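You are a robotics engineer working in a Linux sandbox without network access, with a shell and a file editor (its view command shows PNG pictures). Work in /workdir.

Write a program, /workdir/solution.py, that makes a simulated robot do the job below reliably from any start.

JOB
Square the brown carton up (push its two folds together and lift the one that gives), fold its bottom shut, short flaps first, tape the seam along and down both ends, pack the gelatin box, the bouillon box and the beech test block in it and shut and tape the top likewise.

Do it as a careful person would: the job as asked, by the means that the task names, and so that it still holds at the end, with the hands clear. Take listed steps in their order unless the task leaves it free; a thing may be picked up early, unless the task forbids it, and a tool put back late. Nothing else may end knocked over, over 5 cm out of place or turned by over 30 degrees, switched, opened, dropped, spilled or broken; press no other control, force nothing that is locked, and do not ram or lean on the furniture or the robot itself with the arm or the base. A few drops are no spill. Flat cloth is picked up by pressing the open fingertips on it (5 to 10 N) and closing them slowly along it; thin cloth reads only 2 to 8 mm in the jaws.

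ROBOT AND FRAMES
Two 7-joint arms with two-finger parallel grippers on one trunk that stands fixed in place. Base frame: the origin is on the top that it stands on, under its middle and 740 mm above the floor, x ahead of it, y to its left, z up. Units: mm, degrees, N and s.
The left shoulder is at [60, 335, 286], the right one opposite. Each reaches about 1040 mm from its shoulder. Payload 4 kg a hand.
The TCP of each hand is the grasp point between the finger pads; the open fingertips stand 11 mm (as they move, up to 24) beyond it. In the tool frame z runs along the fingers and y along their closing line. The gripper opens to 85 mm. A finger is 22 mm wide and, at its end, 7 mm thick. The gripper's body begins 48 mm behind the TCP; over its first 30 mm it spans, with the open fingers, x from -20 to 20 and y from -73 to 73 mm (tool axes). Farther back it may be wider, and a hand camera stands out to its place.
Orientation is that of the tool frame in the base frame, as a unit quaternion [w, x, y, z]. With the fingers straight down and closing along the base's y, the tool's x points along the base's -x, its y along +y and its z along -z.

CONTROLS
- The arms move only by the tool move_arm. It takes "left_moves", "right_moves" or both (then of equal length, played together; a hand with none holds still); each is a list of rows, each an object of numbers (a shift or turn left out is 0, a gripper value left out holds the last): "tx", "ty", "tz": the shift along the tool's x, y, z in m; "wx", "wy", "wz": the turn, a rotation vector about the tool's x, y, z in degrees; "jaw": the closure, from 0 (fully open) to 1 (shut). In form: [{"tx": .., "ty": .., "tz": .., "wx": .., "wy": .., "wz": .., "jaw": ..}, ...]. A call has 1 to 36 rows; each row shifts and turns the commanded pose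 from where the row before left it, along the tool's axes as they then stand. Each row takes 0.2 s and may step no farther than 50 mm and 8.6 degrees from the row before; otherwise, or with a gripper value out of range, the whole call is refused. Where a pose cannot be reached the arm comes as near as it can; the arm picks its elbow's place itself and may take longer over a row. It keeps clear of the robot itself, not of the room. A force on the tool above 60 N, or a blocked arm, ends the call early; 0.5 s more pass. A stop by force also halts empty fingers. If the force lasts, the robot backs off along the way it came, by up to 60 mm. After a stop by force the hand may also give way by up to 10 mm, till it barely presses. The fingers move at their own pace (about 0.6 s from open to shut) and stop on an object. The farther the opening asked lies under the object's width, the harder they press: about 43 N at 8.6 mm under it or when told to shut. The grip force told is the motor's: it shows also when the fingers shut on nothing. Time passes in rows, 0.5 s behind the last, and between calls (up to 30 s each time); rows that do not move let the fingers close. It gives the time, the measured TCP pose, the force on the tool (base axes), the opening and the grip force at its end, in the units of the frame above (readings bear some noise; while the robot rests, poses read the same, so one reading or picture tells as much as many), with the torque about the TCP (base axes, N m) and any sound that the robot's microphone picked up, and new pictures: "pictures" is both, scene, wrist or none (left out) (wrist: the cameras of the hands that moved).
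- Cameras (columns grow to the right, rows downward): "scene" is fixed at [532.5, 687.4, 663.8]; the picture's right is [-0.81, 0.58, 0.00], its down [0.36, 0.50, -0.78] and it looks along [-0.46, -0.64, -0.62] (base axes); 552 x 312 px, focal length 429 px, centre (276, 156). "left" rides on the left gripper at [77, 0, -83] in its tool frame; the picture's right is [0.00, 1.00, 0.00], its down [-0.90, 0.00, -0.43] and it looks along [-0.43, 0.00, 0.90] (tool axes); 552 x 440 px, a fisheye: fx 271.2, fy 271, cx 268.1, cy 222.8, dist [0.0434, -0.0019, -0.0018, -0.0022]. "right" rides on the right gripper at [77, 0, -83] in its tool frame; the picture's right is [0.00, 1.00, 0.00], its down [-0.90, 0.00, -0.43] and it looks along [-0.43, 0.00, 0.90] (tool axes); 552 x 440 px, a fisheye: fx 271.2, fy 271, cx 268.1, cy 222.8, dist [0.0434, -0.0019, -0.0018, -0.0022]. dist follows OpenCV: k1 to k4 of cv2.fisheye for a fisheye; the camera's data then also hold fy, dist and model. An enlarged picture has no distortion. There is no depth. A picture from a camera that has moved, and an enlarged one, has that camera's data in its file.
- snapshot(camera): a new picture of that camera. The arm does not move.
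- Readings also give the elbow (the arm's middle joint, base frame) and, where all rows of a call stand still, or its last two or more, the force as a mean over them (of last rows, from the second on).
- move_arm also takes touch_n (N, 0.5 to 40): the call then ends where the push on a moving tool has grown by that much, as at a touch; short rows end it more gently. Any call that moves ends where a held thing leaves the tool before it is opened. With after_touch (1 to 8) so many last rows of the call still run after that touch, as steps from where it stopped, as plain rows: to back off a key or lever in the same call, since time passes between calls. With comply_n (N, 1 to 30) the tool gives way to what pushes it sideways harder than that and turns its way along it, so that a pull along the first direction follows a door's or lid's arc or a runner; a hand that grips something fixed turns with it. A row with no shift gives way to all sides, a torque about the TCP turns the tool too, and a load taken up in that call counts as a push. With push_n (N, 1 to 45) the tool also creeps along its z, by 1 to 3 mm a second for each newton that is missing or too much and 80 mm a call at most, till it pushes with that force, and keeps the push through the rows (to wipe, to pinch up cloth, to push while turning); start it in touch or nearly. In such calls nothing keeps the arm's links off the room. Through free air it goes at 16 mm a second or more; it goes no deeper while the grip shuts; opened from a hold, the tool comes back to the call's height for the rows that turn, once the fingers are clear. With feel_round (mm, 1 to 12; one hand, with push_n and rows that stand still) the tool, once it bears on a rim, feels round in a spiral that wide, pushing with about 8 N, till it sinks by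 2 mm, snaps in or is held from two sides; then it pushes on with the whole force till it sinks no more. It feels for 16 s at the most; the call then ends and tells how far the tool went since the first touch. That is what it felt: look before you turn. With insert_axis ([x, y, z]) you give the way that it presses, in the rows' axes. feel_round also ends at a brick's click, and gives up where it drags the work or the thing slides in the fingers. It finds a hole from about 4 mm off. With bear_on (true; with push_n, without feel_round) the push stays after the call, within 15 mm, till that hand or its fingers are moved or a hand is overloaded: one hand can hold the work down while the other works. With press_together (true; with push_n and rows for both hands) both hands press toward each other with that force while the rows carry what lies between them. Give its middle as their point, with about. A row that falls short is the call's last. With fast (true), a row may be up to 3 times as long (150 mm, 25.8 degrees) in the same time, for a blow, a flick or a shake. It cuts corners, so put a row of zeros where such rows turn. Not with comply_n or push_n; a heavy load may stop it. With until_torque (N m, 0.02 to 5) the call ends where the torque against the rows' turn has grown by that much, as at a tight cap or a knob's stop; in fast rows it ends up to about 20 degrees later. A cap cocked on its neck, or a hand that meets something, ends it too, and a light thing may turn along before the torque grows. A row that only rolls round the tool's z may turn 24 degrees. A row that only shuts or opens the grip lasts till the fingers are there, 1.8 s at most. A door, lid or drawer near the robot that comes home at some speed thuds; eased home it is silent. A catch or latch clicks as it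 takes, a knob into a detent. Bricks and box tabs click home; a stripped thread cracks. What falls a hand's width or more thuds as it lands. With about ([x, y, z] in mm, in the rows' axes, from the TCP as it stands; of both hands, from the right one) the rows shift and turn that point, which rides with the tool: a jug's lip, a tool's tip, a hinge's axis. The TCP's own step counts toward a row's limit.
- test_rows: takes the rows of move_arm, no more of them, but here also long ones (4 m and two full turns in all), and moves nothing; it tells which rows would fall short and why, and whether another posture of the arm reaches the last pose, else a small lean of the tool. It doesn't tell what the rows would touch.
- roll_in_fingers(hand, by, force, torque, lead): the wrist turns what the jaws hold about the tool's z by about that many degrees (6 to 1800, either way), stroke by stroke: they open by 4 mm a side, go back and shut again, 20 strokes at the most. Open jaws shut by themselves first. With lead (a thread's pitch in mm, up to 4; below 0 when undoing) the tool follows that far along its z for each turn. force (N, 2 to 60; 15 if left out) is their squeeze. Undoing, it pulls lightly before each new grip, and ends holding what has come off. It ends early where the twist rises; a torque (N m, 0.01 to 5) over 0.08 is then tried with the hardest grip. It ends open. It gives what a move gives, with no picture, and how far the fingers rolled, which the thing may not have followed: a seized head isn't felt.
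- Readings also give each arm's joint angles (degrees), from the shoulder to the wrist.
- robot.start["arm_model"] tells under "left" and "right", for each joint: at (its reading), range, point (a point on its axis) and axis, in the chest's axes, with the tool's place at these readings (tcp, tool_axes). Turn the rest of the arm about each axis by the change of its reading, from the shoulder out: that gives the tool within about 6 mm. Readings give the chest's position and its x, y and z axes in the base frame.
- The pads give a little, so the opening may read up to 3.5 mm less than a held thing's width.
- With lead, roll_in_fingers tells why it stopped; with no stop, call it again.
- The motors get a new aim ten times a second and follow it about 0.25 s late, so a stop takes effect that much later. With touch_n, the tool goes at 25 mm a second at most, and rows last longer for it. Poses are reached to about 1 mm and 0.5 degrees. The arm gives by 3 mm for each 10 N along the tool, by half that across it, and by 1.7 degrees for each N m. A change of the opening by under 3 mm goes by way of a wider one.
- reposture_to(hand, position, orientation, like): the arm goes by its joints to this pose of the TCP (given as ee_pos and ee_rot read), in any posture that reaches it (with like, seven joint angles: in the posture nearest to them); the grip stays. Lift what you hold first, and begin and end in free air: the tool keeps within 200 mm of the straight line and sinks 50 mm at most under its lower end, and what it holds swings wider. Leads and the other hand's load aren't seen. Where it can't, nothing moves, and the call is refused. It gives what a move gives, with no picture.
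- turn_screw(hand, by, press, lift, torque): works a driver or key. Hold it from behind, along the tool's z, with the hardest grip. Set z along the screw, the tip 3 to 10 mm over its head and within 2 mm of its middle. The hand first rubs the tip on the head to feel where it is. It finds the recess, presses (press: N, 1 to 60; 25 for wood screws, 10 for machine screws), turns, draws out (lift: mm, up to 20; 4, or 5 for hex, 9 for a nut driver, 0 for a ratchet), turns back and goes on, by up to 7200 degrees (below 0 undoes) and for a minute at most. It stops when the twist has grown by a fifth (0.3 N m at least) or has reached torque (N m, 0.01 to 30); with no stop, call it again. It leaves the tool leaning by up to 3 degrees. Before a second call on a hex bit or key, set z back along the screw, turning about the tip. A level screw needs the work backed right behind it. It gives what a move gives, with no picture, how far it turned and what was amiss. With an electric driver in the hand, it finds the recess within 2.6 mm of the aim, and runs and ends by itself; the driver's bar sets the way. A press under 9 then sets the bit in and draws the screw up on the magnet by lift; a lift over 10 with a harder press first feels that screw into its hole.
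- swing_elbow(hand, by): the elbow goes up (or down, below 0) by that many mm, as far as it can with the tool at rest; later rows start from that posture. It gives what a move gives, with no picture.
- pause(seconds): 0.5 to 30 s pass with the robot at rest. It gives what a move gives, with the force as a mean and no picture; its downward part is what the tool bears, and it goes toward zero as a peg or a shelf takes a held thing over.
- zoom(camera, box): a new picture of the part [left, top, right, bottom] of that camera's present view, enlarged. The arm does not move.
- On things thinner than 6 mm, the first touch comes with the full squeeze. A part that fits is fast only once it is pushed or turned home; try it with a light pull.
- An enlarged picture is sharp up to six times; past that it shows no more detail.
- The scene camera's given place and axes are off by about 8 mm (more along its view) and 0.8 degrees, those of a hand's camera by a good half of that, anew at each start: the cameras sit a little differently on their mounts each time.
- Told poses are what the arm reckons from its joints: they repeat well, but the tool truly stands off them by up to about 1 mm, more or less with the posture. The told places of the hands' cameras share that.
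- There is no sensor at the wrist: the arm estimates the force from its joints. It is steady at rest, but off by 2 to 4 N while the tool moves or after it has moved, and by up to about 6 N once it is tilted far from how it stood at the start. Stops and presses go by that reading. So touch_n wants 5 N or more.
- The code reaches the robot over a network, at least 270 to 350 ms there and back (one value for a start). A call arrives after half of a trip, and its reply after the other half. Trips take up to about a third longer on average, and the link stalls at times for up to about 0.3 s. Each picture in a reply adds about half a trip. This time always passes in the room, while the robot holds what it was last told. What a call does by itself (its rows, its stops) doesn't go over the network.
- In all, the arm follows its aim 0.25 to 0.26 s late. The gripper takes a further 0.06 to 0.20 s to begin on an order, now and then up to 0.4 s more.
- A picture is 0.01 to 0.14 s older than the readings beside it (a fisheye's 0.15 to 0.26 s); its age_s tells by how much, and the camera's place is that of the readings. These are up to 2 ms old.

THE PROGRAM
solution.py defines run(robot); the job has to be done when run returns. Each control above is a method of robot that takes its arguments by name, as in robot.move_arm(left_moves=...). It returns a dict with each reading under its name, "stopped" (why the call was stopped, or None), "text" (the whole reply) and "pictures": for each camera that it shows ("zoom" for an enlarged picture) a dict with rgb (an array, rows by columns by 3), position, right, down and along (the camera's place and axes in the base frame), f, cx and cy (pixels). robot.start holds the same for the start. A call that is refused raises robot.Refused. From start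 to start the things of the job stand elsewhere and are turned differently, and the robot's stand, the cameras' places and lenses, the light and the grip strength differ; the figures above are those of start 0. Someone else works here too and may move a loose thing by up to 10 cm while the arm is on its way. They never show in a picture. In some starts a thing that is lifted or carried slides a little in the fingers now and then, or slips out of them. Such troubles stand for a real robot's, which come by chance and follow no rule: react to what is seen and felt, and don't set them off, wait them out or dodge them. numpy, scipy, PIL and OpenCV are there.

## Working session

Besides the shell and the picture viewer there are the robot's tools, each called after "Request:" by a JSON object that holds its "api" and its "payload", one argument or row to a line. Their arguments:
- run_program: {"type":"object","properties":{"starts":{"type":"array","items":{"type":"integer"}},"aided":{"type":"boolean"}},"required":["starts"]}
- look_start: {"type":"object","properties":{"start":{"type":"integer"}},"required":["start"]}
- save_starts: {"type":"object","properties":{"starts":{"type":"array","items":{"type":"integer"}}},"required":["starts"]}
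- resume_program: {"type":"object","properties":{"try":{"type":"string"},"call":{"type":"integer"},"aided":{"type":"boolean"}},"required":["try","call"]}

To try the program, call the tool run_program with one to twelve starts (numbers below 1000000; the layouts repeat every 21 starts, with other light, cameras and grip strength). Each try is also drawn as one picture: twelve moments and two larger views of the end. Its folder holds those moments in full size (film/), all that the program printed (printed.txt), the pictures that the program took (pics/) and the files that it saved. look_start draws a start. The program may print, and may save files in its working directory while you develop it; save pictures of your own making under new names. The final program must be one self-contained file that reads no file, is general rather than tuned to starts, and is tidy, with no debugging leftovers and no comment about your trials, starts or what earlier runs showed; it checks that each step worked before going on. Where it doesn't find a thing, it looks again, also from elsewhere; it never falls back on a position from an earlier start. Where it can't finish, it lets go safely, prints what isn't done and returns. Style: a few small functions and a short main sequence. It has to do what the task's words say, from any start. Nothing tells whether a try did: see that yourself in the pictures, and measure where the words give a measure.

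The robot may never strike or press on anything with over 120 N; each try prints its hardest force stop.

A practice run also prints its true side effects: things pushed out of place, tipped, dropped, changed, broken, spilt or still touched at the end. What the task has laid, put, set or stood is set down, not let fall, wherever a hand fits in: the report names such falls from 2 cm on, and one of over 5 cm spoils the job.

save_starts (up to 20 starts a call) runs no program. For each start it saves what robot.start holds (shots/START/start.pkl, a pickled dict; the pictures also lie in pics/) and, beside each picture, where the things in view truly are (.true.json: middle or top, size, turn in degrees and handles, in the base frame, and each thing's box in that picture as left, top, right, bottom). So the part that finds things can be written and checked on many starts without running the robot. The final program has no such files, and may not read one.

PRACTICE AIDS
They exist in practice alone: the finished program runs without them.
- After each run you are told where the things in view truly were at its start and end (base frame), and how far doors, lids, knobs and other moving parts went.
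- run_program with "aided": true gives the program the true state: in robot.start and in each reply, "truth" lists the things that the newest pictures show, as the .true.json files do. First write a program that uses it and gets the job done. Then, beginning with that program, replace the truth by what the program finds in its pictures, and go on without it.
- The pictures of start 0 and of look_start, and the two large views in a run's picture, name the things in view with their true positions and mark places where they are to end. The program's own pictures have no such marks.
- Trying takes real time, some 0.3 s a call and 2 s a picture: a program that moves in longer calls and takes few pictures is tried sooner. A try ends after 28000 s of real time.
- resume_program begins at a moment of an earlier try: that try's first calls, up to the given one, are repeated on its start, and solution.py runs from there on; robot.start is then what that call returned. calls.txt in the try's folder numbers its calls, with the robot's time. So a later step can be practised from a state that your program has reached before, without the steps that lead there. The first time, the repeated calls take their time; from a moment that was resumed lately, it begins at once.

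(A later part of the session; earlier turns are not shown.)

```bash
cd /workdir; cat src/d_things.py src/e_scene.py
```

```text
# ---------------------------------------------------------------- things

CORNERS = np.array(list(itertools.product((-1, 1), repeat=3)))
LENGTH, WIDTH, DEPTH, FLAP, BOARD = 220, 150, 101, 76, 4     # the carton's inner size, flaps and thickness


def slab(centre, size):
    return np.add(centre, CORNERS * size / 2)


class Thing:
    """Something made of convex solids. Its origin is on the bench, its x axis along its length.

    Each kind has solids(form), and in give the steps in which a picture may change its form.
    """

    def __init__(self, name, colours, form):
        self.name, self.colours, self.form = name, colours, np.array(form, float)
        self.pose, self.fell = None, False

    def other_stances(self):
        """The other forms that it may be found in after a fall."""
        return []

    def bounds(self):
        points = self.solids(self.form).reshape(-1, 3)
        return (points.max(0) + points.min(0)) / 2, (points.max(0) - points.min(0)) / 2

    def box(self):
        centre, half = self.bounds()
        return self.pose @ pose(centre), half

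    def balls(self):
        """A row of balls along each solid."""
        return np.array([[*centre, norm(s[0] - s[3]) / 2] for s in self.solids(self.form)
                         for centre in np.linspace(s[:4].mean(0), s[4:].mean(0), 7)[1::2]])


class Item(Thing):
    """A box to pack. Its form is its size as it lies, and the fingers close on its y sides."""

    give = np.zeros(3)

    def __init__(self, name, colour, size, slot):
        super().__init__(name, [colour], size)
        self.slot = slot

    def solids(self, form):
        return slab(form[2] / 2 * Z, form)[None]

    def other_stances(self):
        sizes = list(itertools.permutations(self.form))[1:] if self.fell else []
        return [size for size in sizes if (size[0] > size[1]) == (self.form[0] > self.form[1])]

    def packed(self):
        """Its pose in the carton: near the middle, clear of the short flaps' sweep."""
        side, y, yaw = self.slot
        return pose([side * (self.form[1] / 2 + 8) + 4, y, 7], turn(Z, yaw))


class Gun(Thing):
    """The tape gun on its side, from the middle of its handle. Its form is 1 with the side plate down, else -1."""

    ROLLER = pose([228.3, -34.1, 29], turn(Z, 53))           # x toward the blade, z along the axle
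    ROLLER_RADIUS, CORE_RADIUS, HANDLE = 12.5, 37, 22
    give = np.zeros(1)

    def __init__(self):
        super().__init__("tape gun", ["red", "amber"], [1])
        roll = [carried(lying_at(127, 26, yaw), slab(29 * Z, [103, 34, 48])) for yaw in range(0, 180, 36)]
        nose = carried(lying_at(209, -20, -35), slab(29 * Z, [70, 8, 48]))
        self.shape = np.array([slab([2, 0, 29], [130, self.HANDLE, 26]), *roll, nose])
        self.core = pose([126, 26, 53])                      # the upper face of the roll's red core
        self.home = None

    def solids(self, form):
        return self.shape * [1, form[0], 1]

    def other_stances(self):
        return [-self.form] if self.fell else []


class Carton(Thing):
    """Its form is the angle between its walls and the angles of its upper short and long flaps."""

    def __init__(self):
        super().__init__("carton", ["brown", "amber"], [2, 0, 0])
        self.stance, self.taped_as = "lying", None

    @property
    def give(self):
        return [4, 0, 0 if self.stance == "lying" else 8]

    @property
    def rim(self):
        """The height of the upper long flaps' folds."""
        return DEPTH + (2.5 if self.stance == "upright" else FLAP)

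    def low_fold(self):
        """The middle of the fold that stays on the bench while the lying carton is opened."""
        return self.pose[:3, 3] - (LENGTH + WIDTH * cos(self.form[0])) / 2 * self.pose[:3, 0]

    def open_to(self, angle):
        self.pose = self.pose @ pose(WIDTH / 2 * (cos(angle) - cos(self.form[0])) * X)
        self.form = np.array([angle, 0.0, 0.0])

    def solids(self, form):
        side, end = WIDTH / 2 * heading(max(form[0], 2)), LENGTH / 2 * X
        corners, rim, panels = [end - side, end + side, side - end, -end - side], self.rim * Z, []
        for a, b, flap in zip(corners, corners[1:] + corners[:1], [*form[1:]] * 2):
            out = unit([b[1] - a[1], a[0] - b[0], 0])
            panels += [[a, b - a, rim, BOARD * out],
                       [a + rim, b - a, FLAP * (Z * cos(flap) - out * sin(flap)), BOARD * out]]
        if self.stance == "upright":
            panels.append([corners[3], 2 * end, 2 * side, BOARD * Z])
        solids = np.c_[np.ones(8), CORNERS > 0] @ np.array(panels)
        if self.stance == "lying":
            return solids[..., [0, 2, 1]] + [0, -FLAP - DEPTH / 2, side[1] + BOARD]
        return solids


# ---------------------------------------------------------------- finding things

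CELL = 8
GRID = np.dstack([*np.mgrid[-960:960:CELL, -960:960:CELL], np.zeros((1920 // CELL,) * 2)])
UNSEEN = [(X, 610, 2000), (-X, 90, 2000), (Y, 700, 2000), (-Y, 700, 2000), (X, 380, 280)]   # side, distance, height
SURVEY = [([200, 180, 560], [60, 150, 0], -X),               # eye, target and up of the left hand's views
          ([220, 60, 450], [100, 380, 0], -Y),
          ([330, 370, 450], [120, 90, 0], X - Y),
          ([420, 200, 440], [130, 130, 0], X + Y)]


def colour_cast(picture):
    """By how much the bench's tint in this picture differs from its own."""
    tints = picture.sample(picture.tint, GRID)[(norm(GRID - 100 * X, axis=2) < 280) & (picture.sample(picture.clear, GRID) == 1)]
    bluer_half = tints[np.argsort(tints @ [1, -1])[:len(tints) // 2]]
    return np.median(bluer_half, 0) - TINTS["bench"]


def without_specks(mask, least_width):
    disc = cv2.getStructuringElement(cv2.MORPH_ELLIPSE, (least_width // CELL | 1,) * 2)
    return cv2.morphologyEx(np.uint8(mask), cv2.MORPH_OPEN, disc)


def largest_patch(mask):
    _, labels, stats, _ = cv2.connectedComponentsWithStats(without_specks(mask, 100))
    return labels == 1 + np.argmax(np.r_[stats[1:, cv2.CC_STAT_AREA], 0])


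def leaning_board(T, left, right, front):
    return spanning(T @ pose(front * Y, turn(X, -22)), [left, 0, 0], [right, 250, 305])


class Scene:
    """Knows where the bench and the things are, and looks for them with the hands' cameras."""

    def __init__(self, robot):
        self.robot, self.arms = robot, Arms(robot)
        self.carton, self.gun = Carton(), Gun()
        self.items = [Item("gelatin box", "purple", [85, 54, 30], (-1, -23, 90)),
                      Item("bouillon box", "green", [75, 46, 32], (1, -25, 90)),
                      Item("beech test block", "brown", [40, 60, 35], (0, 47, -90))]
        self.arms.things = [self.carton, self.gun, *self.items]
        self.arms.furniture = [(pose(out * (reach + 1000)), np.array([1000, 1000, height])) for out, reach, height in UNSEEN]
        self.calibration = {}
        self.bench = self.open_bench = self.flat_place = self.site = self.gun_hand = None

    def loose_items(self):
        return [item for item in self.items if item in self.arms.things]

    def picture(self, h, masked=True):
        shot = self.robot.snapshot(camera=h)["pictures"][h]
        robot_balls = np.vstack([TRUNK, *map(self.arms.balls, HANDS)]) if masked else TRUNK[:0]
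        return Picture(shot, robot_balls).correct(*self.calibration[h])

    def picture_from(self, h, T):
        self.arms.reach({h: [T]})
        return self.picture(h)

    def look_round(self, h):
        self.arms.rest(OTHER[h])
        return [self.picture_from(h, view(*np.array(row) * [1, SIDE[h], 1])) for row in SURVEY]

    def survey(self):
        """Calibrates both cameras, maps the bench, finds the things and picks the place to work at."""
        arms, pictures = self.arms, []
        arms.move({h: shifted(arms.aim[h], (400 - arms.aim[h][2, 3]) * Z) for h in HANDS})
        for h in sorted(HANDS, key=lambda h: SIDE[h] * arms.aim[h][1, 3]):
            self.calibration[h] = np.eye(4), 0
            own = self.look_round(h)
            self.calibration[h] = mount_error(own), colour_cast(own[0])
            pictures += [p.correct(*self.calibration[h]) for p in own]
        self.take_stock(pictures)

    def take_stock(self, pictures):
        self.map_bench(pictures)
        self.find_all(pictures)
        self.gun.home = self.gun.pose
        self.gun_hand = "left" if self.gun.pose[1, 3] > 0 else "right"
        self.site, x = (lying_at(230, -88, 0), 215) if self.gun_hand == "left" else (lying_at(234, 85, -90), 230)
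        self.flat_place = lying_at(x, 0, np.copysign(90, self.carton.pose[1, 0]))

    def map_bench(self, pictures):
        """Finds the bench and the instruction board on it. Behind and beside the bench the arms keep out."""
        def share(masks):
            seen = np.sum([p.sample(mask & p.clear, GRID) for p, mask in zip(pictures, masks)], 0)
            return seen / np.maximum(looks, 1)

        looks = np.sum([p.sample(p.clear, GRID) for p in pictures], 0)
        blue, brown = share(p.tint @ [-1, 1] > 0.1 for p in pictures), share(p.votes(["brown"]) > 0 for p in pictures)
        top = without_specks(cv2.morphologyEx(np.uint8(blue > 0.5), cv2.MORPH_CLOSE, np.ones((3, 3))), 110) > 0
        centre, size, angle = cv2.minAreaRect(GRID[top][:, :2].astype(np.float32))
        T, (long, short) = lying_at(*centre, angle + 90 * (size[0] < size[1])), np.sort(size)[::-1] / 2
        self.bench = self.arms.bench = T, np.array([long, short, 0])
        card = largest_patch(within(GRID, self.bench) & (brown > 0.7))
        board = GRID[largest_patch(within(GRID, self.bench, -20) & (blue < 0.35) & (looks > 0.9) & ~card)]
        T = T @ lying_at(0, 0, 180 * (carried(inv(T), GRID[card])[:, 1].mean() > 0))     # y toward the wall
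        far = np.sign(T[:3, 0] @ T[:3, 3])
        self.arms.furniture = [spanning(T, [-2000, short, 0], [2000, 2000, 2000]),
                               spanning(T, [far * long, -2000, 0], [far * 2000, 2000, 2000]),
                               spanning(T, [-far * (long + 150), -2000, 0], [-far * 2000, 0, 45]),
                               leaning_board(T, -far * (long + 255), -far * 2000, 50)]
        self.open_bench = within(GRID, self.bench)
        if len(board):
            def front(frame):
                points = carried(inv(frame), board)
                return points[points[:, 1] < points[:, 1].min() + 50]

            T = max((T @ lying_at(0, 0, yaw) for yaw in range(-30, 31, 2)), key=lambda frame: len(front(frame)))
            (left, y, _), (right, _, _) = front(T).min(0) - CELL, front(T).max(0) + CELL
            self.arms.furniture.append(leaning_board(T, left, right, y))
            self.open_bench &= ~within(GRID, spanning(T, [left - 20, y - 20, 0], [right + 20, 2000, 0]))

    def votes(self, thing, picture):
        """The picture's votes for the thing, without those of the pixels that other things account for."""
        votes = np.where(picture.floor(self.bench), -1, picture.votes(thing.colours))
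        for other in self.arms.standing():
            if other.name != thing.name:
                solids = carried(other.pose, other.solids(other.form) * [1.04, 1.04, 1])
                votes.flat[picture.cover(PIXELS, solids)] = 0
        return votes

    def fit(self, thing, pictures, guesses):
        """Fits the thing's outline to its colours in the pictures. Returns its pose and form, or None."""
        votes = [self.votes(thing, p) for p in pictures]

        def covered(x, grown=1):
            solids = carried(lying_at(*x[:3]), thing.solids(x[3:]) * [grown, grown, 1])
            return np.concatenate([p.cover(v, solids) for p, v in zip(pictures, votes)])

        def score(x):
            return covered(x).sum() - 5 * np.abs(x[3:] - thing.form).sum()

        def best(form):
            starts = sorted((np.r_[T[:2, 3], bearing(T[:3, 0]), form] for T in guesses), key=score)
            return climb(score, max((climb(score, x, steps, 0) for x in starts[-3:]), key=score), steps, 4)

        steps = [8, 8, 4, *thing.give]
        x = best(thing.form)
        for other in map(best, thing.other_stances()):
            x = other if score(other) > 1.1 * score(x) else x
        inner, outer = covered(x), covered(x, 1.4)
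        filled = (inner > 0).sum() / max(100, (inner != 0).sum())
        spilt = ((outer > 0.8).sum() - (inner > 0.8).sum()) / max(100, (outer != 0).sum() - (inner != 0).sum())
        self.quality = filled, spilt
        on_bench = within(carried(lying_at(*x[:3]), thing.bounds()[0][None]), self.bench, 20).all()
        return (lying_at(*x[:3]), x[3:]) if on_bench and filled > 0.5 and spilt < 0.5 else None

    def likely_poses(self, thing, pictures):
        """Poses round the spot of the bench that looks most like the thing."""
        centre, half = thing.bounds()
        votes = np.array([p.sample(self.votes(thing, p), GRID + centre[2] * Z) for p in pictures])
        share = np.maximum(votes, 0).sum(0) / (np.abs(votes).sum(0) + 0.1) * self.open_bench
        spread = np.sqrt(half[0] * half[1]) / CELL
        blob = cv2.GaussianBlur(share, (0, 0), 0.6 * spread) - 1.3 * cv2.GaussianBlur(share, (0, 0), 1.6 * spread)
        x, y, _ = GRID.reshape(-1, 3)[blob.argmax()]
        return [lying_at(x, y, yaw) @ pose(-centre) for yaw in range(0, 360, 20)]

    def recognise(self, thing, pictures):
        """Looks for the thing in these pictures, first where it was. Returns whether it is there."""
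        found = thing.pose is not None and self.fit(thing, pictures, [thing.pose])
        if not found:
            found = self.fit(thing, pictures, self.likely_poses(thing, pictures))
            if found and thing is self.carton and found[1][0] < 15:
                found = self.slots_first(found[0], pictures), found[1]
        if found:
            thing.pose, thing.form = found
        return bool(found)

    @staticmethod
    def slots_first(T, pictures):
        """Turns the flat carton's pose so that x points from the slots in its upper layer to the fold that gives."""
        lines = np.array([[[x, y, 12] for y in np.r_[-115:-60:5, 65:120:5]] for x in np.arange(-12, 13) - (LENGTH - WIDTH) / 2])

        def darkness(T):
            greys = [np.median(p.sample(p.grey, carried(T, lines)), axis=1) for p in pictures
                     if p.sample(p.clear, carried(T, lines)).mean() > 0.9]
            return np.mean([np.median(grey) - grey.min() for grey in greys] or 0)

        return max((T, T @ lying_at(0, 0, 180)), key=darkness)

    def find(self, thing, pictures):
        """Finds the thing in these pictures, or else by looking round."""
        if self.recognise(thing, pictures):
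            return
        if not any(self.recognise(thing, self.look_round(h)) for h in HANDS if h not in self.arms.held):
            raise Failed(f"the {thing.name} is nowhere to be seen")

    def find_all(self, pictures):
        for thing in self.arms.things:
            self.find(thing, pictures)

    def is_packed(self, item, picture):
        """Whether a picture into the carton shows the item. If so it no longer counts as a thing on the bench."""
        floor = picture.cover(PIXELS, carried(self.carton.pose, slab(30 * Z, [LENGTH - 30, WIDTH - 30, 0])[None]))
        own, grey = picture.votes(item.colours).flat[floor] > 0, picture.grey.flat[floor]
        if "brown" in item.colours:
            own &= grey > 1.3 * np.median(grey[own])            # wood is lighter than card in its own shade
        if own.mean() > 0.02:
            self.arms.things.remove(item)
        return item not in self.arms.things

    def core_in_hand(self, h):
        """Where the red core of the gun's roll shows, in the frame of the hand that holds the gun."""
        picture, core = self.picture(h, masked=False), inv(self.arms.held[h][1]) @ self.gun.core
        votes, rim = picture.votes(["red"]), Gun.CORE_RADIUS * heading(np.arange(0, 360, 15)[None, :, None])
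        sight = axes((inv(core) @ CAMERA)[:3, 3], Y)

        def slipped(x):
            return core @ pose(sight @ x[:3], turn(Y, x[3]))

        def covered(x):
            return picture.cover(votes, carried(self.arms.at(h) @ slipped(x), rim))

        x = climb(lambda x: covered(x).sum(), np.zeros(4), [4, 4, 8, 2], 4)
        return slipped(x) if covered(x).mean() > 0.7 else core

    def grip_on_gun(self, h):
        """Looks how the gun sits in the hand, as it may slide and tip between the fingers."""
        grip = self.gun.core @ inv(self.core_in_hand(h))
        self.arms.held[h] = self.gun, grip
        return grip

    def look_at_carton(self):
        """Finds the carton from both sides, or with the one hand that is free."""
        centre, pictures = self.site[:3, 3], []
        for h in sorted(set(HANDS) - set(self.arms.held), key=lambda h: SIDE[h] * self.arms.aim[h][1, 3]):
            out = np.array([110, 240 * SIDE[h], 0])
            pictures.append(self.picture_from(h, view(centre + out + 500 * Z, centre + 80 * Z, out)))
        self.find(self.carton, pictures)
        return pictures

    def approach(self, thing, plan, like=None):
        """Takes the hands to the starts of the paths that plan() gives, and makes sure that the thing is still there."""
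        paths, place, form = plan(), thing.pose, thing.form
        self.arms.reach(paths, like)
        seen = self.recognise(thing, [self.picture(h) for h in paths]) and near(place, thing.pose, 15, 10)
        if thing is self.carton:
            thing.pose, thing.form = place, form                # from so near it is seen less well than before
            if not seen:
                self.look_at_carton()
                if seen := near(place, thing.pose, 15, 10):
                    self.arms.reach(plan(), like)
        if not seen or (thing.fell and not np.allclose(thing.form, form, atol=6)):
            raise Failed(f"the {thing.name} is not where it was")
        return plan()
```

```bash
cd /workdir; sed -n 1,340p src/f_job.py
```

```text
# ---------------------------------------------------------------- picking and placing

OVER_FLAPS = 200


def from_above(T, height=110):
    return [shifted(T, height * Z), T]


def first(options, what):
    for option in options:
        return option
    raise Failed(f"no arm can reach {what}")


def carry(arms, h, A, B, height=110):
    """Down to A, up again, across, and down to B."""
    return from_above(A) + arms.over_bench(h, shifted(A, height * Z), shifted(B, height * Z)) + [B]


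def pick_up(scene, thing, h, grip, width, way=from_above):
    """Takes a thing in a posture that suits the way that the hand is to go from the grip's pose."""
    arms = scene.arms
    path = scene.approach(thing, lambda: {h: way(thing.pose @ grip)})[h]
    arms.set_opening([h], min(85, width + 32))
    arms.feel({h: path[:2]})
    if thing is scene.gun:
        arms.set_opening([h], 0)
    else:
        arms.close_gently(h, width)
    if not arms.grips(h) or not -6 < arms.opening(h) - width < 2:
        raise Failed(f"the fingers missed the {thing.name}")
    arms.held[h] = thing, grip
    if thing is scene.gun and thing.form[0] > 0:
        thing.core = grip @ scene.core_in_hand(h)
    arms.shift([h], 110 * Z, step=20)


def put_down(scene, h, goal, height=110, slack=22):
    """Lowers the held thing till it stands, at most slack above the goal."""
    arms = scene.arms
    thing, grip = arms.held[h]
    arms.reach({h: from_above(goal @ grip, height)})
    if thing is scene.gun:
        grip = scene.grip_on_gun(h)
    if arms.move({h: shifted(goal @ grip, 22 * Z)}, step=10, touch_n=12):
        arms.move({h: shifted(goal @ grip, -6 * Z)}, step=3, touch_n=7)
    elif apart(arms.at(h), goal @ grip)[0] > slack:
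        arms.move({h: shifted(goal @ grip, height * Z)}, step=20)
        raise Failed(f"the {thing.name} came down on something")
    thing.pose = goal
    del arms.held[h]
    arms.set_opening([h], arms.opening(h) + 8)
    arms.shift([h], height * Z, step=20)


def item_grips(arms, item, T, leans, depth, room=8, carton_pose=None):
    """The hands and grips with which the item can be taken at T, also with the open carton at carton_pose."""
    boxes = [thing.box() for thing in arms.standing() if thing is not item]
    if carton_pose is not None:
        boxes.append((shifted(carton_pose, 90 * Z), np.array([110, 121, 90]) + room / 2))
    for lean, h, out in itertools.product(leans, HANDS[::1 if T[1, 3] > 0 else -1], (X, -X)):
        grip = pose((item.form[2] + 20 - depth) * Z, leaning(out, lean))
        hand = carried(T @ grip, hand_balls(item.form[1] + 12))
        if all(box_gap(hand, *box) > -3 for box in boxes) and arms.can(h, from_above(T @ grip), room):
            yield h, grip


def work_zone(scene):
    """Boxes round the parts of the bench that the carton and the hands will sweep before the packing is done."""
    carton, site = copy(scene.carton), pose(scene.site[:3, 3])
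    zone = [spanning(site, [-138, -138, 0], [138, 138, 0])]
    if carton.stance != "upright":
        zone += [spanning(site, [0, -135, 0], [155, 135, 0]), spanning(site, [-45, -600, 0], [140, 600, 0])]
    if carton.stance == "lying":
        zone += [(T, carton.bounds()[1] + 15) for start in (carton.pose, scene.flat_place) for T in sliding(scene, start)]
        if carton.form[0] <= 18:
            carton.pose = scene.flat_place
        hand = carried(np.array(pinning(carton, *way_to_pin(scene.arms, carton))[:3]), hand_balls(0)).reshape(-1, 4)
        zone += [(lying_at(x, y, 0), np.full(3, min(r, 28) + 12)) for x, y, z, r in hand if z - r < 37]
    return zone


def in_the_way(item, T, zone, margin=0):
    return any(within(carried(T, item.solids(item.form)), box, margin).any() for box in zone)


def free_places(scene, item, radius):
    """Places for the item outside the work zone and a hand's width from other things, those near the site first."""
    zone = work_zone(scene) + [(T, half + [25, 40, 0]) for T, half in (t.box() for t in scene.arms.standing() if t is not item)]
    spots = GRID[::2, ::2][(scene.open_bench & (norm(GRID - scene.site[:3, 3], axis=2) < radius))[::2, ::2]]
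    spots = spots[within(spots, scene.bench, -36) & ~np.any([within(spots, box, 25) for box in zone], 0)]
    for p, yaw in itertools.product(sorted(spots, key=lambda p: norm(p - scene.site[:3, 3])), range(0, 180, 45)):
        T = lying_at(*p[:2], yaw)
        if not in_the_way(item, T, zone, 5) and scene.arms.room(carried(T, item.balls())) > 10:
            yield T


def ways_to_pack(scene, item, T, carton_pose, room):
    """The hands, grips and slots that take the item from T into the carton, with the hand's camera over its middle."""
    for h, grip in item_grips(scene.arms, item, T, (0, 10, -10), 14, room, carton_pose):
        slot = item.packed() @ lying_at(0, 0, 180 * (grip[0, 0] < 0))
        if scene.arms.can(h, carry(scene.arms, h, T @ grip, carton_pose @ slot @ grip, OVER_FLAPS), room):
            yield h, grip, slot


def shift_item(scene, item, places):
    """Takes the item to the first of the places that a hand can carry it to."""
    arms = scene.arms
    arms.rest(*HANDS)
    grips = list(item_grips(arms, item, item.pose, (0, 20, -20, 35), 20))
    goals = (place @ lying_at(0, 0, yaw) for place in places for yaw in (0, 180))
    h, grip, goal = first(((h, grip, goal) for goal in goals for h, grip in grips if arms.can(h, [goal @ grip], 18)
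                           and arms.can(h, carry(arms, h, item.pose @ grip, goal @ grip))), f"a free place for the {item.name}")
    pick_up(scene, item, h, grip, item.form[1], lambda T: carry(arms, h, T, goal @ grip))
    put_down(scene, h, goal)
    scene.find(item, [scene.picture(h)])


def places_to_pack_from(scene, item, carton_pose):
    return (T for T in free_places(scene, item, 470) if any(ways_to_pack(scene, item, T, carton_pose, 15)))


def set_aside(scene, item):
    """Takes an item out of the carton's way, if possible to where it can be packed from."""
    if in_the_way(item, item.pose, work_zone(scene)):
        in_reach = (T for T in free_places(scene, item, 950) if any(item_grips(scene.arms, item, T, (0, 20), 20, 40, scene.site)))
        shift_item(scene, item, itertools.chain(places_to_pack_from(scene, item, scene.site), in_reach))


def pack(scene, item):
    arms, carton = scene.arms, scene.carton
    if item not in arms.things:
        return
    arms.rest(*HANDS)
    if not any(ways_to_pack(scene, item, item.pose, carton.pose, 3)):
        shift_item(scene, item, places_to_pack_from(scene, item, carton.pose))
        arms.rest(*HANDS)
    h, grip, slot = first(ways_to_pack(scene, item, item.pose, carton.pose, 3), f"the {item.name}")
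    pick_up(scene, item, h, grip, item.form[1], lambda T: carry(arms, h, T, carton.pose @ slot @ grip, OVER_FLAPS))
    scene.approach(carton, lambda: {h: from_above(carton.pose @ slot @ grip, OVER_FLAPS)})
    put_down(scene, h, carton.pose @ slot, OVER_FLAPS, 86 - item.form[2])
    if not scene.is_packed(item, scene.picture(h)):
        raise Failed(f"the {item.name} does not show in the carton")


# ---------------------------------------------------------------- setting the carton up

def sliding(scene, start):
    """The flat carton's way to its place. It turns with the fingers only while it slides, so a short way gets a detour."""
    detour = max(0, 80 - apart(start, scene.flat_place)[0]) * SIDE[scene.gun_hand] * Y
    return [shifted(between(start, scene.flat_place, k / 4), detour * sin(45 * k)) for k in range(5)]


def drag_into_place(scene):
    """Slides the flat carton under the fingertips to where both hands reach its folds."""
    arms, carton = scene.arms, scene.carton

    def way(grip):
        return from_above(carton.pose @ grip, 170) + [T @ grip for T in sliding(scene, carton.pose)[1:]]

    for slack in (1, 1.2, 1.5, 2.5):
        if near(carton.pose, scene.flat_place, 14 * slack, 4 * slack):
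            return
        arms.rest(*HANDS)
        grips = [pose([x, 0, 14], leaning(out, 0)) for x in (0, -60, 60) for out in (X, -X, Y, -Y)]
        h, grip = first(((h, grip) for grip in grips for h in HANDS if arms.can(h, way(grip))), "the flat carton")
        path = scene.approach(carton, lambda: {h: way(grip)})[h]
        arms.move({h: shifted(path[1], 90 * Z)})
        arms.feel({h: shifted(path[1], 18 * Z)})
        arms.move({h: path[1]}, step=4)
        arms.move({h: path[2:]}, step=10, angle=3)
        arms.shift([h], 100 * Z)
        carton.pose = scene.flat_place
        scene.look_at_carton()
    raise Failed("the flat carton does not follow the fingers")


def against(point, out, lean, depth, forward):
    """Shut fingers whose flank touches point from the side out, depth above their tips, the wrist tipped ahead."""
    ahead = unit(X - out * out[0])
    R = leaning(out, lean)
    R = axes(R[:, 2] * cos(forward) - ahead * sin(forward), R[:, 0])
    return pose(point - R @ [-11, 0, 22 - depth], R)


def at_low_fold(carton, angle, push):
    """The hand that backs the fold which stays on the bench, while the walls stand at this angle."""
    e, late = carton.pose[:3, 0], max(0, angle - 50)
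    return against(carton.low_fold() + (push - BOARD * sin(angle)) * e + (5 + late / 5) * Z, -e, 0.7 * late, 0, 32 + late / 4)


def at_high_fold(carton, angle, push=0):
    """The hand on the fold that gives: under it with the fingers' flank, and past upright with their tips."""
    e = carton.pose[:3, 0]
    foot = carton.low_fold() + (LENGTH - push) * e + BOARD * Z
    along, normal = cos(angle) * e + sin(angle) * Z, sin(angle) * e - cos(angle) * Z
    lean, depth = np.interp(angle, [0, 40], [0, 10]), np.interp(angle, [2, 20, 45], [0.4, 8, 14])
    T = against(foot + WIDTH * along + BOARD * normal, e, lean, depth, 32)
    return T if angle < 90 else touching(foot + (WIDTH - 18) * along + BOARD * normal, T[:3, :3], -normal)


def fold_hands(carton):
    """The hand for the fold that gives, and the hand for the other fold."""
    return HANDS[::1 if carton.pose[1, 0] > 0 else -1]


def push_open(scene):
    """Pushes the two folds together and lifts the one that gives."""
    arms, carton = scene.arms, scene.carton
    if carton.form[0] > 18:
        return
    drag_into_place(scene)
    (lifter, stopper), low, high = fold_hands(carton), partial(at_low_fold, carton), partial(at_high_fold, carton)
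    arms.set_opening(HANDS, 0)
    paths = scene.approach(carton, lambda: {stopper: from_above(low(2, -15), 90) + [low(55, 0), low(88, 0)],
                                            lifter: from_above(high(2, -15), 90) + [high(55), high(88)]})
    arms.feel({h: path[:2] for h, path in paths.items()})
    arms.move({stopper: low(2, 12), lifter: high(2, 14)}, step=3)
    arms.move({lifter: [high(10, 13), high(20, 11)]}, step=3)
    sweep = [(a, np.interp(a, [20, 55], [3, 0])) for a in np.r_[20:88:16j]] + [(a, 0) for a in np.r_[80:22:9j]] + [(22, -15)]
    arms.move({stopper: [low(*place) for place in sweep], lifter: [high(*place) for place in sweep]}, step=14)
    arms.shift(HANDS, 90 * Z)
    carton.open_to(33)
    scene.look_at_carton()
    if carton.form[0] <= 18:
        raise Failed("the fold did not give")


def pinning(carton, swing, lean):
    """The path on which the fingertips pin a lower flap to the bench. They come from ahead, or from swing further round."""
    e, ahead = carton.pose[:3, 0], carton.pose[:3, 1] * np.sign(carton.pose[0, 1])
    R = leaning(e * sin(swing) - ahead * cos(swing), -lean)
    T = touching(carton.low_fold() + 98 * e + np.copysign(112, cos(swing)) * ahead + BOARD * Z, R, -Z)
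    return [shifted(T, 8 * Z - 50 * R[:, 2]), shifted(T, 8 * Z)] + 3 * [shifted(T, -7 * Z)]


def way_to_pin(arms, carton):
    def fits(way):
        return any(room > 0 for _, room, _, _ in arms.ways(fold_hands(carton)[1], pinning(carton, *way), True, 100))

    return first(filter(fits, [(0, 52), (152, 58), (152, 62), (152, 65), (160, 65)]), "a flap to pin")


def square_up(scene):
    """Pins a flap to the bench and takes the walls past upright, as they spring back."""
    arms, carton = scene.arms, scene.carton
    if carton.form[0] > 72:
        return
    (lifter, pinner), high = fold_hands(carton), partial(at_high_fold, carton)
    arms.set_opening(HANDS, 0)
    way = way_to_pin(arms, carton)
    paths = scene.approach(carton, lambda: {pinner: pinning(carton, *way),
                                            lifter: from_above(high(carton.form[0] - 6, -15), 90) + [high(55), high(88), high(135)]})
    arms.feel({h: path[:2] for h, path in paths.items()})
    arms.move({pinner: paths[pinner][2]}, step=3)
    arms.move({lifter: [high(a) for a in np.linspace(carton.form[0] - 6, 127, 20)]})
    arms.move({lifter: [high(a) for a in range(129, 144, 2)]}, touch_n=10)
    arms.move({lifter: [high(a) for a in np.linspace(128, 70, 9)] + [high(70, -20)]})
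    arms.move({lifter: shifted(arms.aim[lifter], 60 * Z), pinner: paths[pinner][1]}, step=12)
    arms.move({pinner: paths[pinner][0]})
    carton.open_to(80)
    scene.look_at_carton()
    if carton.form[0] <= 72:
        raise Failed("the carton does not stay open")


def roll_over(scene, grasp, start, end, goal, stance):
    """Holds the carton between both hands at grasp, rolls it about the line between them and sets it down at goal.

    start and end tell where the hands' cameras point: 0 is ahead, 90 up and 180 back.
    """
    arms, carton = scene.arms, scene.carton
    half = (LENGTH if abs(carton.pose[1, 0]) > 0.7 else WIDTH) / 2 + BOARD

    def hand(h, angle, gap):
        out, camera, lean = SIDE[h] * Y, X * cos(angle) + Z * sin(angle), 15 * cos(angle)
        R = axes(-out * cos(lean) - camera * sin(lean), camera)
        return pose(out * (half + gap + 11 * abs(sin(lean))) - 22.5 * R[:, 2], R)

    def plan():
        point, yaw = carried(carton.pose, grasp[None])[0], (bearing(carton.pose[:3, 0]) + 45) % 90 - 45
        frame = pose(point, turn(Z, yaw))
        corners = carried(inv(frame) @ carton.pose, carton.solids(carton.form).reshape(-1, 3))
        paths = {h: [frame @ hand(h, start, gap) for gap in (38, 10, -8)] for h in HANDS}
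        for share in np.linspace(0, 1, max(abs(end - start) // 6, 8)):
            low = (corners @ turn(Y, (start - end) * share).T).min(0)
            x, y, _ = point + (goal - point) * share
            x = max(x + 55 * sin(180 * share) ** 0.7, 92 - low[0])
            frame = pose([x, y, 12 - low[2]], turn(Z, yaw * (1 - share)))
            for h in HANDS:
                paths[h].append(frame @ hand(h, start + (end - start) * share, -8))
        return paths

    arms.set_opening(HANDS, 25)
    paths = scene.approach(carton, plan)
    arms.move({h: path[:2] for h, path in paths.items()})
    arms.move({h: path[2] for h, path in paths.items()}, step=4)
    if (arms.give("left") - arms.give("right"))[1] < 6:
        raise Failed("the hands do not feel the carton between them")
    arms.move({h: path[3:] for h, path in paths.items()}, step=12)
    arms.shift(HANDS, -16 * Z, step=3, touch_n=7)
    arms.move({h: shifted(arms.aim[h], 48 * SIDE[h] * Y) for h in HANDS}, step=6)
    centre = turn(Y, start - end) @ (carton.box()[0][:3, 3] - carried(carton.pose, grasp[None])[0]) + goal
    carton.pose = lying_at(*centre[:2], 90 * round(bearing(carton.pose[:3, 0]) / 90))
    form = carton.form if stance == carton.stance else np.array([90.0, 0, 0])
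    carton.stance, carton.form = stance, form
    scene.look_at_carton()
    if abs(carton.form[2] - form[2]) > 35:
        raise Failed("the carton does not stand with its open flaps up")


def stand_on_its_top(scene):
    if scene.carton.stance != "lying":
        return
    if scene.carton.pose[0, 1] < 0:
        roll_over(scene, np.array([0, 28, 102]), 0, 90, 232 * X, "inverted")
    else:
        roll_over(scene, np.array([0, 22, 114]), 90, 0, scene.site[:3, 3], "inverted")


def turn_upright(scene):
    if scene.carton.stance != "upright":
        roll_over(scene, 98 * Z, 180, 0, scene.site[:3, 3], "upright")


def off_site(scene):
    """How far the carton, whose two ends are alike, is shifted and turned from the site."""
    if apart(scene.carton.pose, scene.site)[1] > 110:
        scene.carton.pose = scene.carton.pose @ lying_at(0, 0, 180)
    return apart(scene.carton.pose, scene.site)


def bring_back_to_site(scene):
    distance, angle = off_site(scene) if scene.carton.stance != "lying" else (0, 0)
    if (distance > 20 or angle > 8) and angle < 45:
        roll_over(scene, (scene.carton.rim - 45) * Z, 90, 90, scene.site[:3, 3], scene.carton.stance)


def slide_to_site(scene):
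```

```bash
cd /workdir; sed -n 341,660p src/f_job.py; cat src/g_main.py
```

```text
    """Takes the standing carton by a long flap and slides it round till it stands as the site does."""
    arms, carton = scene.arms, scene.carton

    def way(grip):
        return from_above(carton.pose @ grip, 70) + [
            shifted(between(carton.pose, scene.site, k / 10), 3 * (k < 10) * Z) @ grip for k in range(1, 11)]

    for slack in (1, 1, 1.5):
        if np.less(off_site(scene), (12 * slack, 5 * slack)).all():
            return
        h = OTHER[scene.gun_hand]
        arms.rest(scene.gun_hand)
        arms.set_opening([h], 45)
        grips = [pose([0, 77 * side, carton.rim], turn(X, side * carton.form[2])) @ pose(63 * Z, leaning(out, 0))
                 for side in (-1, 1) for out in (X, -X)]
        grip = first((grip for grip in grips if arms.can(h, way(grip))), "the carton's flap")
        path = scene.approach(carton, lambda: {h: way(grip)})[h]
        arms.feel({h: path[:2]})
        arms.set_opening([h], 0)
        arms.move({h: path[2:]}, step=15, angle=5)
        arms.set_opening([h], 45)
        arms.shift([h], 70 * Z)
        carton.pose = scene.site
        scene.look_at_carton()
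    raise Failed("the carton does not turn with the hand")


# ---------------------------------------------------------------- flaps and tape

def on_flaps(scene, kind, angles, inside=False):
    """Paths on which the fingertips of the two hands follow a pair of flaps through these angles."""
    carton, paths = scene.carton, {}
    axis, half, drop, radius, leans, thick = {"short": (X, LENGTH / 2, BOARD, 55, (12, 12), 4),
                                              "long": (Y, WIDTH / 2, 0, 50, (10, 26), 1)}[kind]
    axis = axis * np.sign((carton.pose[:3, :3] @ axis) @ [1, SIDE[scene.gun_hand], 0])
    for h, out, lean in zip((OTHER[scene.gun_hand], scene.gun_hand), (-axis, axis), leans):
        paths[h] = []
        for a in angles:
            along, normal = Z * cos(a) - out * sin(a), out * cos(a) + Z * sin(a)
            R = leaning(out, np.interp(a, [-30, 25, 100, 150], [0, lean, lean, 0]))
            point = half * out + (carton.rim - drop) * Z + radius * along + (0 if inside else thick) * normal
            paths[h].append(carton.pose @ touching(point, R, normal if inside else -normal))
    return paths


def bend_flaps(scene, kind, start, end, back):
    """Bends a pair of flaps from start to end and follows them back. Returns False if they jam on the way."""
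    arms, inside = scene.arms, end < start

    def sweep(a, b):
        return on_flaps(scene, kind, np.linspace(a, b, int(abs(b - a) / 8) + 2), inside)

    arms.set_opening(HANDS, 25 if kind == "short" else 42)
    paths = scene.approach(scene.carton, lambda: {
        h: from_above(shifted(path[0], (0 if inside else 25) * path[0][:3, 0] * [1, 1, 0]), 70) + path
        for h, path in sweep(start, end).items()})
    free = arms.move(paths, step=20, touch_n=18)
    if free:
        arms.move(sweep(end, back))
    arms.move({h: shifted(arms.aim[h], (scene.carton.rim + 130 - arms.aim[h][2, 3]) * Z) for h in HANDS}, step=20)
    return free


def spread_long_flaps(scene):
    if not bend_flaps(scene, "long", scene.carton.form[2] + 20, -80, -30):
        raise Failed("the long flaps do not bend outward")
    scene.carton.form[2] = -40
    scene.look_at_carton()


def fold_flaps(scene):
    """Overbends the short flaps so that they stay level, then creases the long ones over them."""
    carton = scene.carton
    if carton.form[2] > 15:
        spread_long_flaps(scene)
    bend_flaps(scene, "short", min(carton.form[1], 60) - 5, 168, 85)
    carton.form[1] = 90
    if not bend_flaps(scene, "long", carton.form[2] - 12, 91, 30):
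        raise Failed("the long flaps jam on the short ones")
    carton.form[2] = 45
    scene.look_at_carton()


class Taping:
    """Poses and moves of the hand with the tape gun. Places are the roller's, from the middle of the seam."""

    END = LENGTH / 2 + BOARD + Gun.ROLLER_RADIUS
    DOWN, PUSH = -47, 8

    def __init__(self, scene, grip):
        self.arms, self.h, self.carton = scene.arms, scene.gun_hand, scene.carton
        self.grip, self.offset = grip, np.zeros(3)

    def seam(self):
        return self.carton.pose @ pose((self.carton.rim + 2.5) * Z + self.offset)

    def tool(self, x, z, tilt, force=0 * Z):
        """The aim at which the roller presses with that force, as the arm gives."""
        roller = self.seam() @ pose([x, 0, z], axes(Y, Z * sin(tilt) - X * cos(tilt)))
        T, force = roller @ inv(Gun.ROLLER) @ self.grip, self.carton.pose[:3, :3] @ force
        lever = roller[:3, 3] - T[:3, 3]
        return shifted(T, 0.45 * force + 3e-5 * np.cross(np.cross(lever, force), lever))

    def outline(self):
        return [self.tool(*place) for place in (
            (-self.END - 16, 18, -22), (-self.END - 16, self.DOWN, -22), (-self.END, 12, -22), (-5, 12, -22),
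            (0, 12, -22), (self.END, 12, 15), (self.END, self.DOWN, 15), (self.END, self.DOWN, -8), (self.END + 40, 20, 0))]

    def press(self, x, z, tilt, normal):
        """Rolls to a place, and corrects the carton's place by where the roller bears on it."""
        for _ in range(5):
            self.arms.move({self.h: self.tool(x, z, tilt, -self.PUSH * normal)}, step=5, angle=3)
            roller = inv(self.seam()) @ self.arms.at(self.h) @ inv(self.grip) @ Gun.ROLLER
            miss = normal @ (roller[:3, 3] - [x, 0, z])
            self.offset += miss * normal
            if abs(miss) < 1.5 + 2 * abs(normal[0]):
                return
        raise Failed("the roller does not bear on the carton")

    def start(self):
        """Up the first end and along the first half of the seam."""
        arms, h, top = self.arms, self.h, Gun.ROLLER_RADIUS
        arms.feel({h: self.outline()[:2]})
        for z in (self.DOWN, -8):
            self.press(-self.END, z, -22, -X)
        arms.move({h: [self.tool(-113, 6, -22), self.tool(-110, top - 1, -22)]}, step=3)
        for x in (-100, -55, -5):
            self.press(x, top, -22, Z)

    def finish(self):
        """Along the second half of the seam and down the other end, where tipping the gun back cuts the tape."""
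        arms, h, top = self.arms, self.h, Gun.ROLLER_RADIUS
        for x, tilt in ((30, -18), (70, -2), (105, 15)):
            self.press(x, top, tilt, Z)
        corner = [self.tool(self.END - top + 15 * sin(a), 14 * cos(a), 15) for a in (0, 30, 60, 90)]
        arms.move({h: corner + [self.tool(self.END + 2, -8, 15)]}, step=4)
        for z in (-10, self.DOWN):
            self.press(self.END, z, 15, X)
        for tilt in range(8, -17, -6):
            blade = max(0, 13.8 * cos(tilt) - 24 * sin(tilt) - top)
            arms.move({h: self.tool(self.END + blade, self.DOWN, tilt, -self.PUSH * X)}, angle=3)
            if "snap" in arms.reply["text"]:
                break

    def lift_off(self):
        """Away from the carton, and so far that the tape tears if it is not cut."""
        roller = inv(self.seam()) @ self.arms.at(self.h) @ inv(self.grip) @ Gun.ROLLER
        out = (roller[2, 3] < 0) * np.sign(roller[0, 3]) * self.carton.pose[:3, 0]
        self.arms.move({self.h: [shifted(self.arms.aim[self.h], by) for by in (30 * out, 30 * out + 75 * Z, 150 * Z - 20 * out)]}, step=12)


def holding(carton, x, y, height, aside=1):
    """A hand whose fingertips press on the long flaps: square across the seam, or leant aside for the tape gun."""
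    R = leaning(heading(-43 * aside), 24 + 15 * aside)
    return carton.pose @ touching(np.array([x, y, carton.rim + 2.5 + height]), R, -Z)


def hold_shut(scene, holder, postures):
    """Presses the long flaps down, and sees where that has left the carton.

    The fingers come together before the hand leans aside, or they would turn the carton with them.
    """
    arms, carton = scene.arms, scene.carton
    holds = [(62, 0, 100, 0), (62, 0, -2, 0), (62, 0, -5, 0), (62, 0, -5, 0.5), (62, 0, -6)]
    path = scene.approach(carton, lambda: {holder: [holding(carton, *hold) for hold in holds]}, postures)[holder]
    arms.move({holder: path[:2]}, step=6)
    arms.set_opening([holder], 36)
    arms.move({holder: path[2:]}, step=6, angle=5)
    shut = copy(carton)
    shut.form = np.array([carton.form[0], 90, 90])
    found = scene.fit(shut, [scene.picture(holder)], [carton.pose])
    if not (2 < arms.give(holder)[2] < 10.5 and found and near(found[0], carton.pose, 22, 9)):
        raise Failed("the long flaps do not lie shut under the fingers")
    carton.pose, carton.form = found[0], shut.form


def look_at_end(scene, end):
    """A picture of the seam and of one end of the carton."""
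    arms, carton = scene.arms, scene.carton

    def views():
        for h, across, height in itertools.product(HANDS[::1 if edge[1] > -end * 120 else -1], (0, -70, 70), (270, 330)):
            eye = carried(carton.pose, np.array([[end * 240, across, carton.rim + height]]))[0]
            for up in (end * X, -Y, Y):
                yield h, view(eye, edge, carton.pose[:3, :3] @ up)

    edge = carried(carton.pose, np.array([[end * LENGTH / 2, 0, carton.rim]]))[0]
    arms.rest(*HANDS)
    return scene.picture_from(*first(((h, T) for h, T in views() if arms.can(h, [T], 35)), "a view of the carton's end"))


def is_taped(carton, picture, end):
    """Whether one half of the seam and the wall below it look unlike the bare card beside them."""
    looks = cv2.blur(np.dstack([picture.tint, 0.5 * np.log(picture.grey + 4.0)]), (3, 3))
    on_top = [(end * x, carton.rim + 3) for x in range(0, 101, 5)]
    on_wall = [(end * (LENGTH / 2 + BOARD), carton.rim - down) for down in range(14, 31, 2)]
    for places in (on_top, on_wall):
        lines = carried(carton.pose, np.array([[[x, y, z] for x, z in places] for y in (-10, 10, -40, 40)]))
        seen = picture.sample(looks, lines)
        if np.median(norm(seen[:2] - seen[2:], axis=2)) < 0.06:
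            return False
    return True


def gun_grips(scene, options):
    """Those grips, each a lean and a place on the handle, with which the gun can be taken where it lies."""
    arms, gun = scene.arms, scene.gun
    for lean, x in options:
        grip = pose([x, 0, 31], leaning(X, -lean))
        hand = carried(gun.pose @ grip, hand_balls(Gun.HANDLE + 12))
        clear = all(box_gap(hand, *thing.box()) > -3 for thing in arms.standing() if thing is not gun)
        if clear and arms.can(scene.gun_hand, from_above(gun.pose @ grip)):
            yield grip


def pick_up_gun(scene, grip, work):
    """Takes the gun, if possible in a posture that the arm can keep on its way to the work's path and along it."""
    arms, h, down = scene.arms, scene.gun_hand, from_above(scene.gun.pose @ grip)
    onward = arms.over_bench(h, down[0], work[0]) + work
    if not arms.can(h, down + onward, 0):
        onward = []
    pick_up(scene, scene.gun, h, grip, Gun.HANDLE, lambda T: from_above(T) + onward)


def hand_over(arms, giver, taker, grip):
    arms.set_opening([taker], 0)
    if not arms.grips(taker):
        raise Failed("the other hand missed the tape gun")
    arms.held[taker] = arms.held.pop(giver)[0], grip
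    arms.set_opening([giver], 60)


def turn_gun_over(scene):
    """The other hand takes the hanging gun by the end of its handle and turns it round for a new grip."""
    arms, h, helper = scene.arms, scene.gun_hand, OTHER[scene.gun_hand]
    hanging, grip = pose([180, 160 * SIDE[h], 300], axes(heading(45 * SIDE[h]), -Z)), arms.held[h][1]
    tail = [pose([-40, 0, 29], axes(X, -Z) @ turn(Z, angle)) for angle in (0, 90, 180)]
    turning, away = [hanging @ T for T in tail], hanging @ grip @ pose(-110 * Z)
    arms.set_opening([helper], 60)
    arms.reach({h: [hanging @ grip, away]})
    arms.reach({helper: from_above(turning[0], 70) + turning})
    arms.feel({helper: turning[0]})
    hand_over(arms, h, helper, tail[0])
    arms.move({h: away})
    arms.move({helper: turning})
    arms.feel({h: hanging @ grip})
    hand_over(arms, helper, h, grip)
    scene.gun.form = -scene.gun.form
    arms.shift([helper], 70 * Z)
    arms.rest(helper)


def put_gun_back(scene):
    """Lays the gun where it was found, with its side plate down. Where one grip does not do, it takes two."""
    arms, gun, h = scene.arms, scene.gun, scene.gun_hand
    for goals in [gun.home, shifted(gun.home, 110 * SIDE[h] * Y)], [gun.home]:
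        arms.rest(*HANDS)
        goal = gun.home
        if h not in arms.held:
            grips = list(gun_grips(scene, itertools.product((25, 0, 45, -15, 60), (28, 0))))
            goal, grip = first(((T, grip) for T in goals for grip in grips if arms.can(h, from_above(T @ grip))), "the tape gun")
            pick_up_gun(scene, grip, from_above(goal @ grip))
        if gun.form[0] < 0:
            turn_gun_over(scene)
        put_down(scene, h, goal)
        if goal is gun.home:
            return


def fetch_gun(scene):
    def grips():
        options = (45, 28), (45, 8), (52, -10), (58, -24), (68, -24), (25, 28)
        return (grip for grip in gun_grips(scene, options) if scene.arms.can(scene.gun_hand, Taping(scene, grip).outline()))

    scene.arms.rest(*HANDS)
    if scene.gun.form[0] < 0 or next(grips(), None) is None:
        put_gun_back(scene)
    taping = Taping(scene, first(grips(), "the tape gun"))
    pick_up_gun(scene, taping.grip, taping.outline())
    return taping


def draw_tape(scene):
    """One hand holds the long flaps shut while the other draws the tape over them and down both ends."""
    arms, carton, h, holder = scene.arms, scene.carton, scene.gun_hand, OTHER[scene.gun_hand]
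    taping, ahead, beside = fetch_gun(scene), (62, 0, -6), (15, -55, -5)
    postures = arms.best_postures({h: taping.outline(), holder: [holding(carton, *hold) for hold in 4 * [ahead] + 5 * [beside]]})
    hold_shut(scene, holder, postures)
    arms.reach({h: taping.outline()}, postures)
    try:
        taping.grip = scene.grip_on_gun(h)
        taping.start()
        arms.shift([holder], 40 * Z, step=6)
        arms.move({holder: [holding(carton, 50, -58, 35), holding(carton, 15, -55, 12)]}, step=15, opening=17)
        arms.move({holder: holding(carton, *beside)}, step=4)
        taping.grip = scene.grip_on_gun(h)
        taping.finish()
        carton.taped_as = carton.stance
    finally:
        taping.lift_off()
    arms.move({holder: holding(carton, 15, -60, 60)}, step=10)


def tape_seam(scene):
    carton, gun = scene.carton, scene.gun
    if carton.taped_as != carton.stance:
        draw_tape(scene)
    if scene.arms.held or gun.form[0] < 0 or not near(gun.pose, gun.home, 30, 15):
        put_gun_back(scene)
    pictures = {end: look_at_end(scene, end) for end in (-1, 1)}
    scene.find(carton, list(pictures.values()))
    if not all(is_taped(carton, picture, end) for end, picture in pictures.items()):
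        carton.taped_as = None
        raise Failed("the tape does not lie along the seam and down both ends")
# ---------------------------------------------------------------- the job

def steps(scene):
    yield "find the things", Scene.survey
    for item in scene.items:
        yield f"move the {item.name} out of the way", partial(set_aside, item=item)
    yield "bring the carton within reach", drag_into_place
    yield "push the carton open", push_open
    yield "square it up", square_up
    yield "stand it bottom up", stand_on_its_top
    yield "turn it for taping", slide_to_site
    yield "fold the bottom shut", fold_flaps
    yield "tape the bottom", tape_seam
    yield "turn the carton over", turn_upright
    yield "open the top wide", spread_long_flaps
    for item in scene.items:
        yield f"pack the {item.name}", partial(pack, item=item)
    yield "fold the top shut", fold_flaps
    yield "tape the top", tape_seam


def let_go(scene):
    """Draws empty hands back, returns what a hand holds to where it took it, and rests the arms."""
    arms = scene.arms
    for h in HANDS:
        if h not in arms.held:
            if arms.reply[h + "_finger_force"] > 2.5:
                arms.set_opening([h], min(85, arms.opening(h) + 12))
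            with suppress(Failed):
                upright = arms.aim[h][2, 2] < -0.9
                arms.draw_back(h, max(70, upright * (250 - arms.aim[h][2, 3])))
    arms.rest(*HANDS)
    for h, (thing, _) in list(arms.held.items()):
        put_down(scene, h, thing.pose)
    arms.rest(*HANDS)


def recover(scene):
    """Lets go, looks where everything is, and puts right what has strayed."""
    let_go(scene)
    if scene.site is None:
        return
    arms, carton = scene.arms, scene.carton
    pictures = [picture for h in HANDS for picture in scene.look_round(h)]
    scene.find(carton, pictures)
    for item in scene.loose_items():
        if carton.stance == "upright" and not scene.recognise(item, pictures):
            arms.rest(*HANDS)
            centre = carton.pose[:3, 3]
            scene.is_packed(item, scene.picture_from(scene.gun_hand, view(centre + 400 * Z, centre, SIDE[scene.gun_hand] * Y)))
    scene.find_all(pictures)
    for item in scene.loose_items():
        set_aside(scene, item)
    bring_back_to_site(scene)


def attempt(scene, step, tries=7):
    """Does a step, and begins it anew after a mishap."""
    for k in range(tries):
        try:
            if k:
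                recover(scene)
            return step(scene)
        except (Failed, scene.robot.Refused) as mishap:
            if k == tries - 1:
                raise
            print(f"Trying again: {mishap}.")


def run(robot):
    scene = Scene(robot)
    to_do = list(steps(scene))
    try:
        while to_do:
            attempt(scene, to_do[0][1])
            del to_do[0]
    except (Failed, robot.Refused) as mishap:
        print(f"Gave up: {mishap}. Not done: {'; '.join(name for name, _ in to_do)}.")
    with suppress(Failed, robot.Refused):
        let_go(scene)
```

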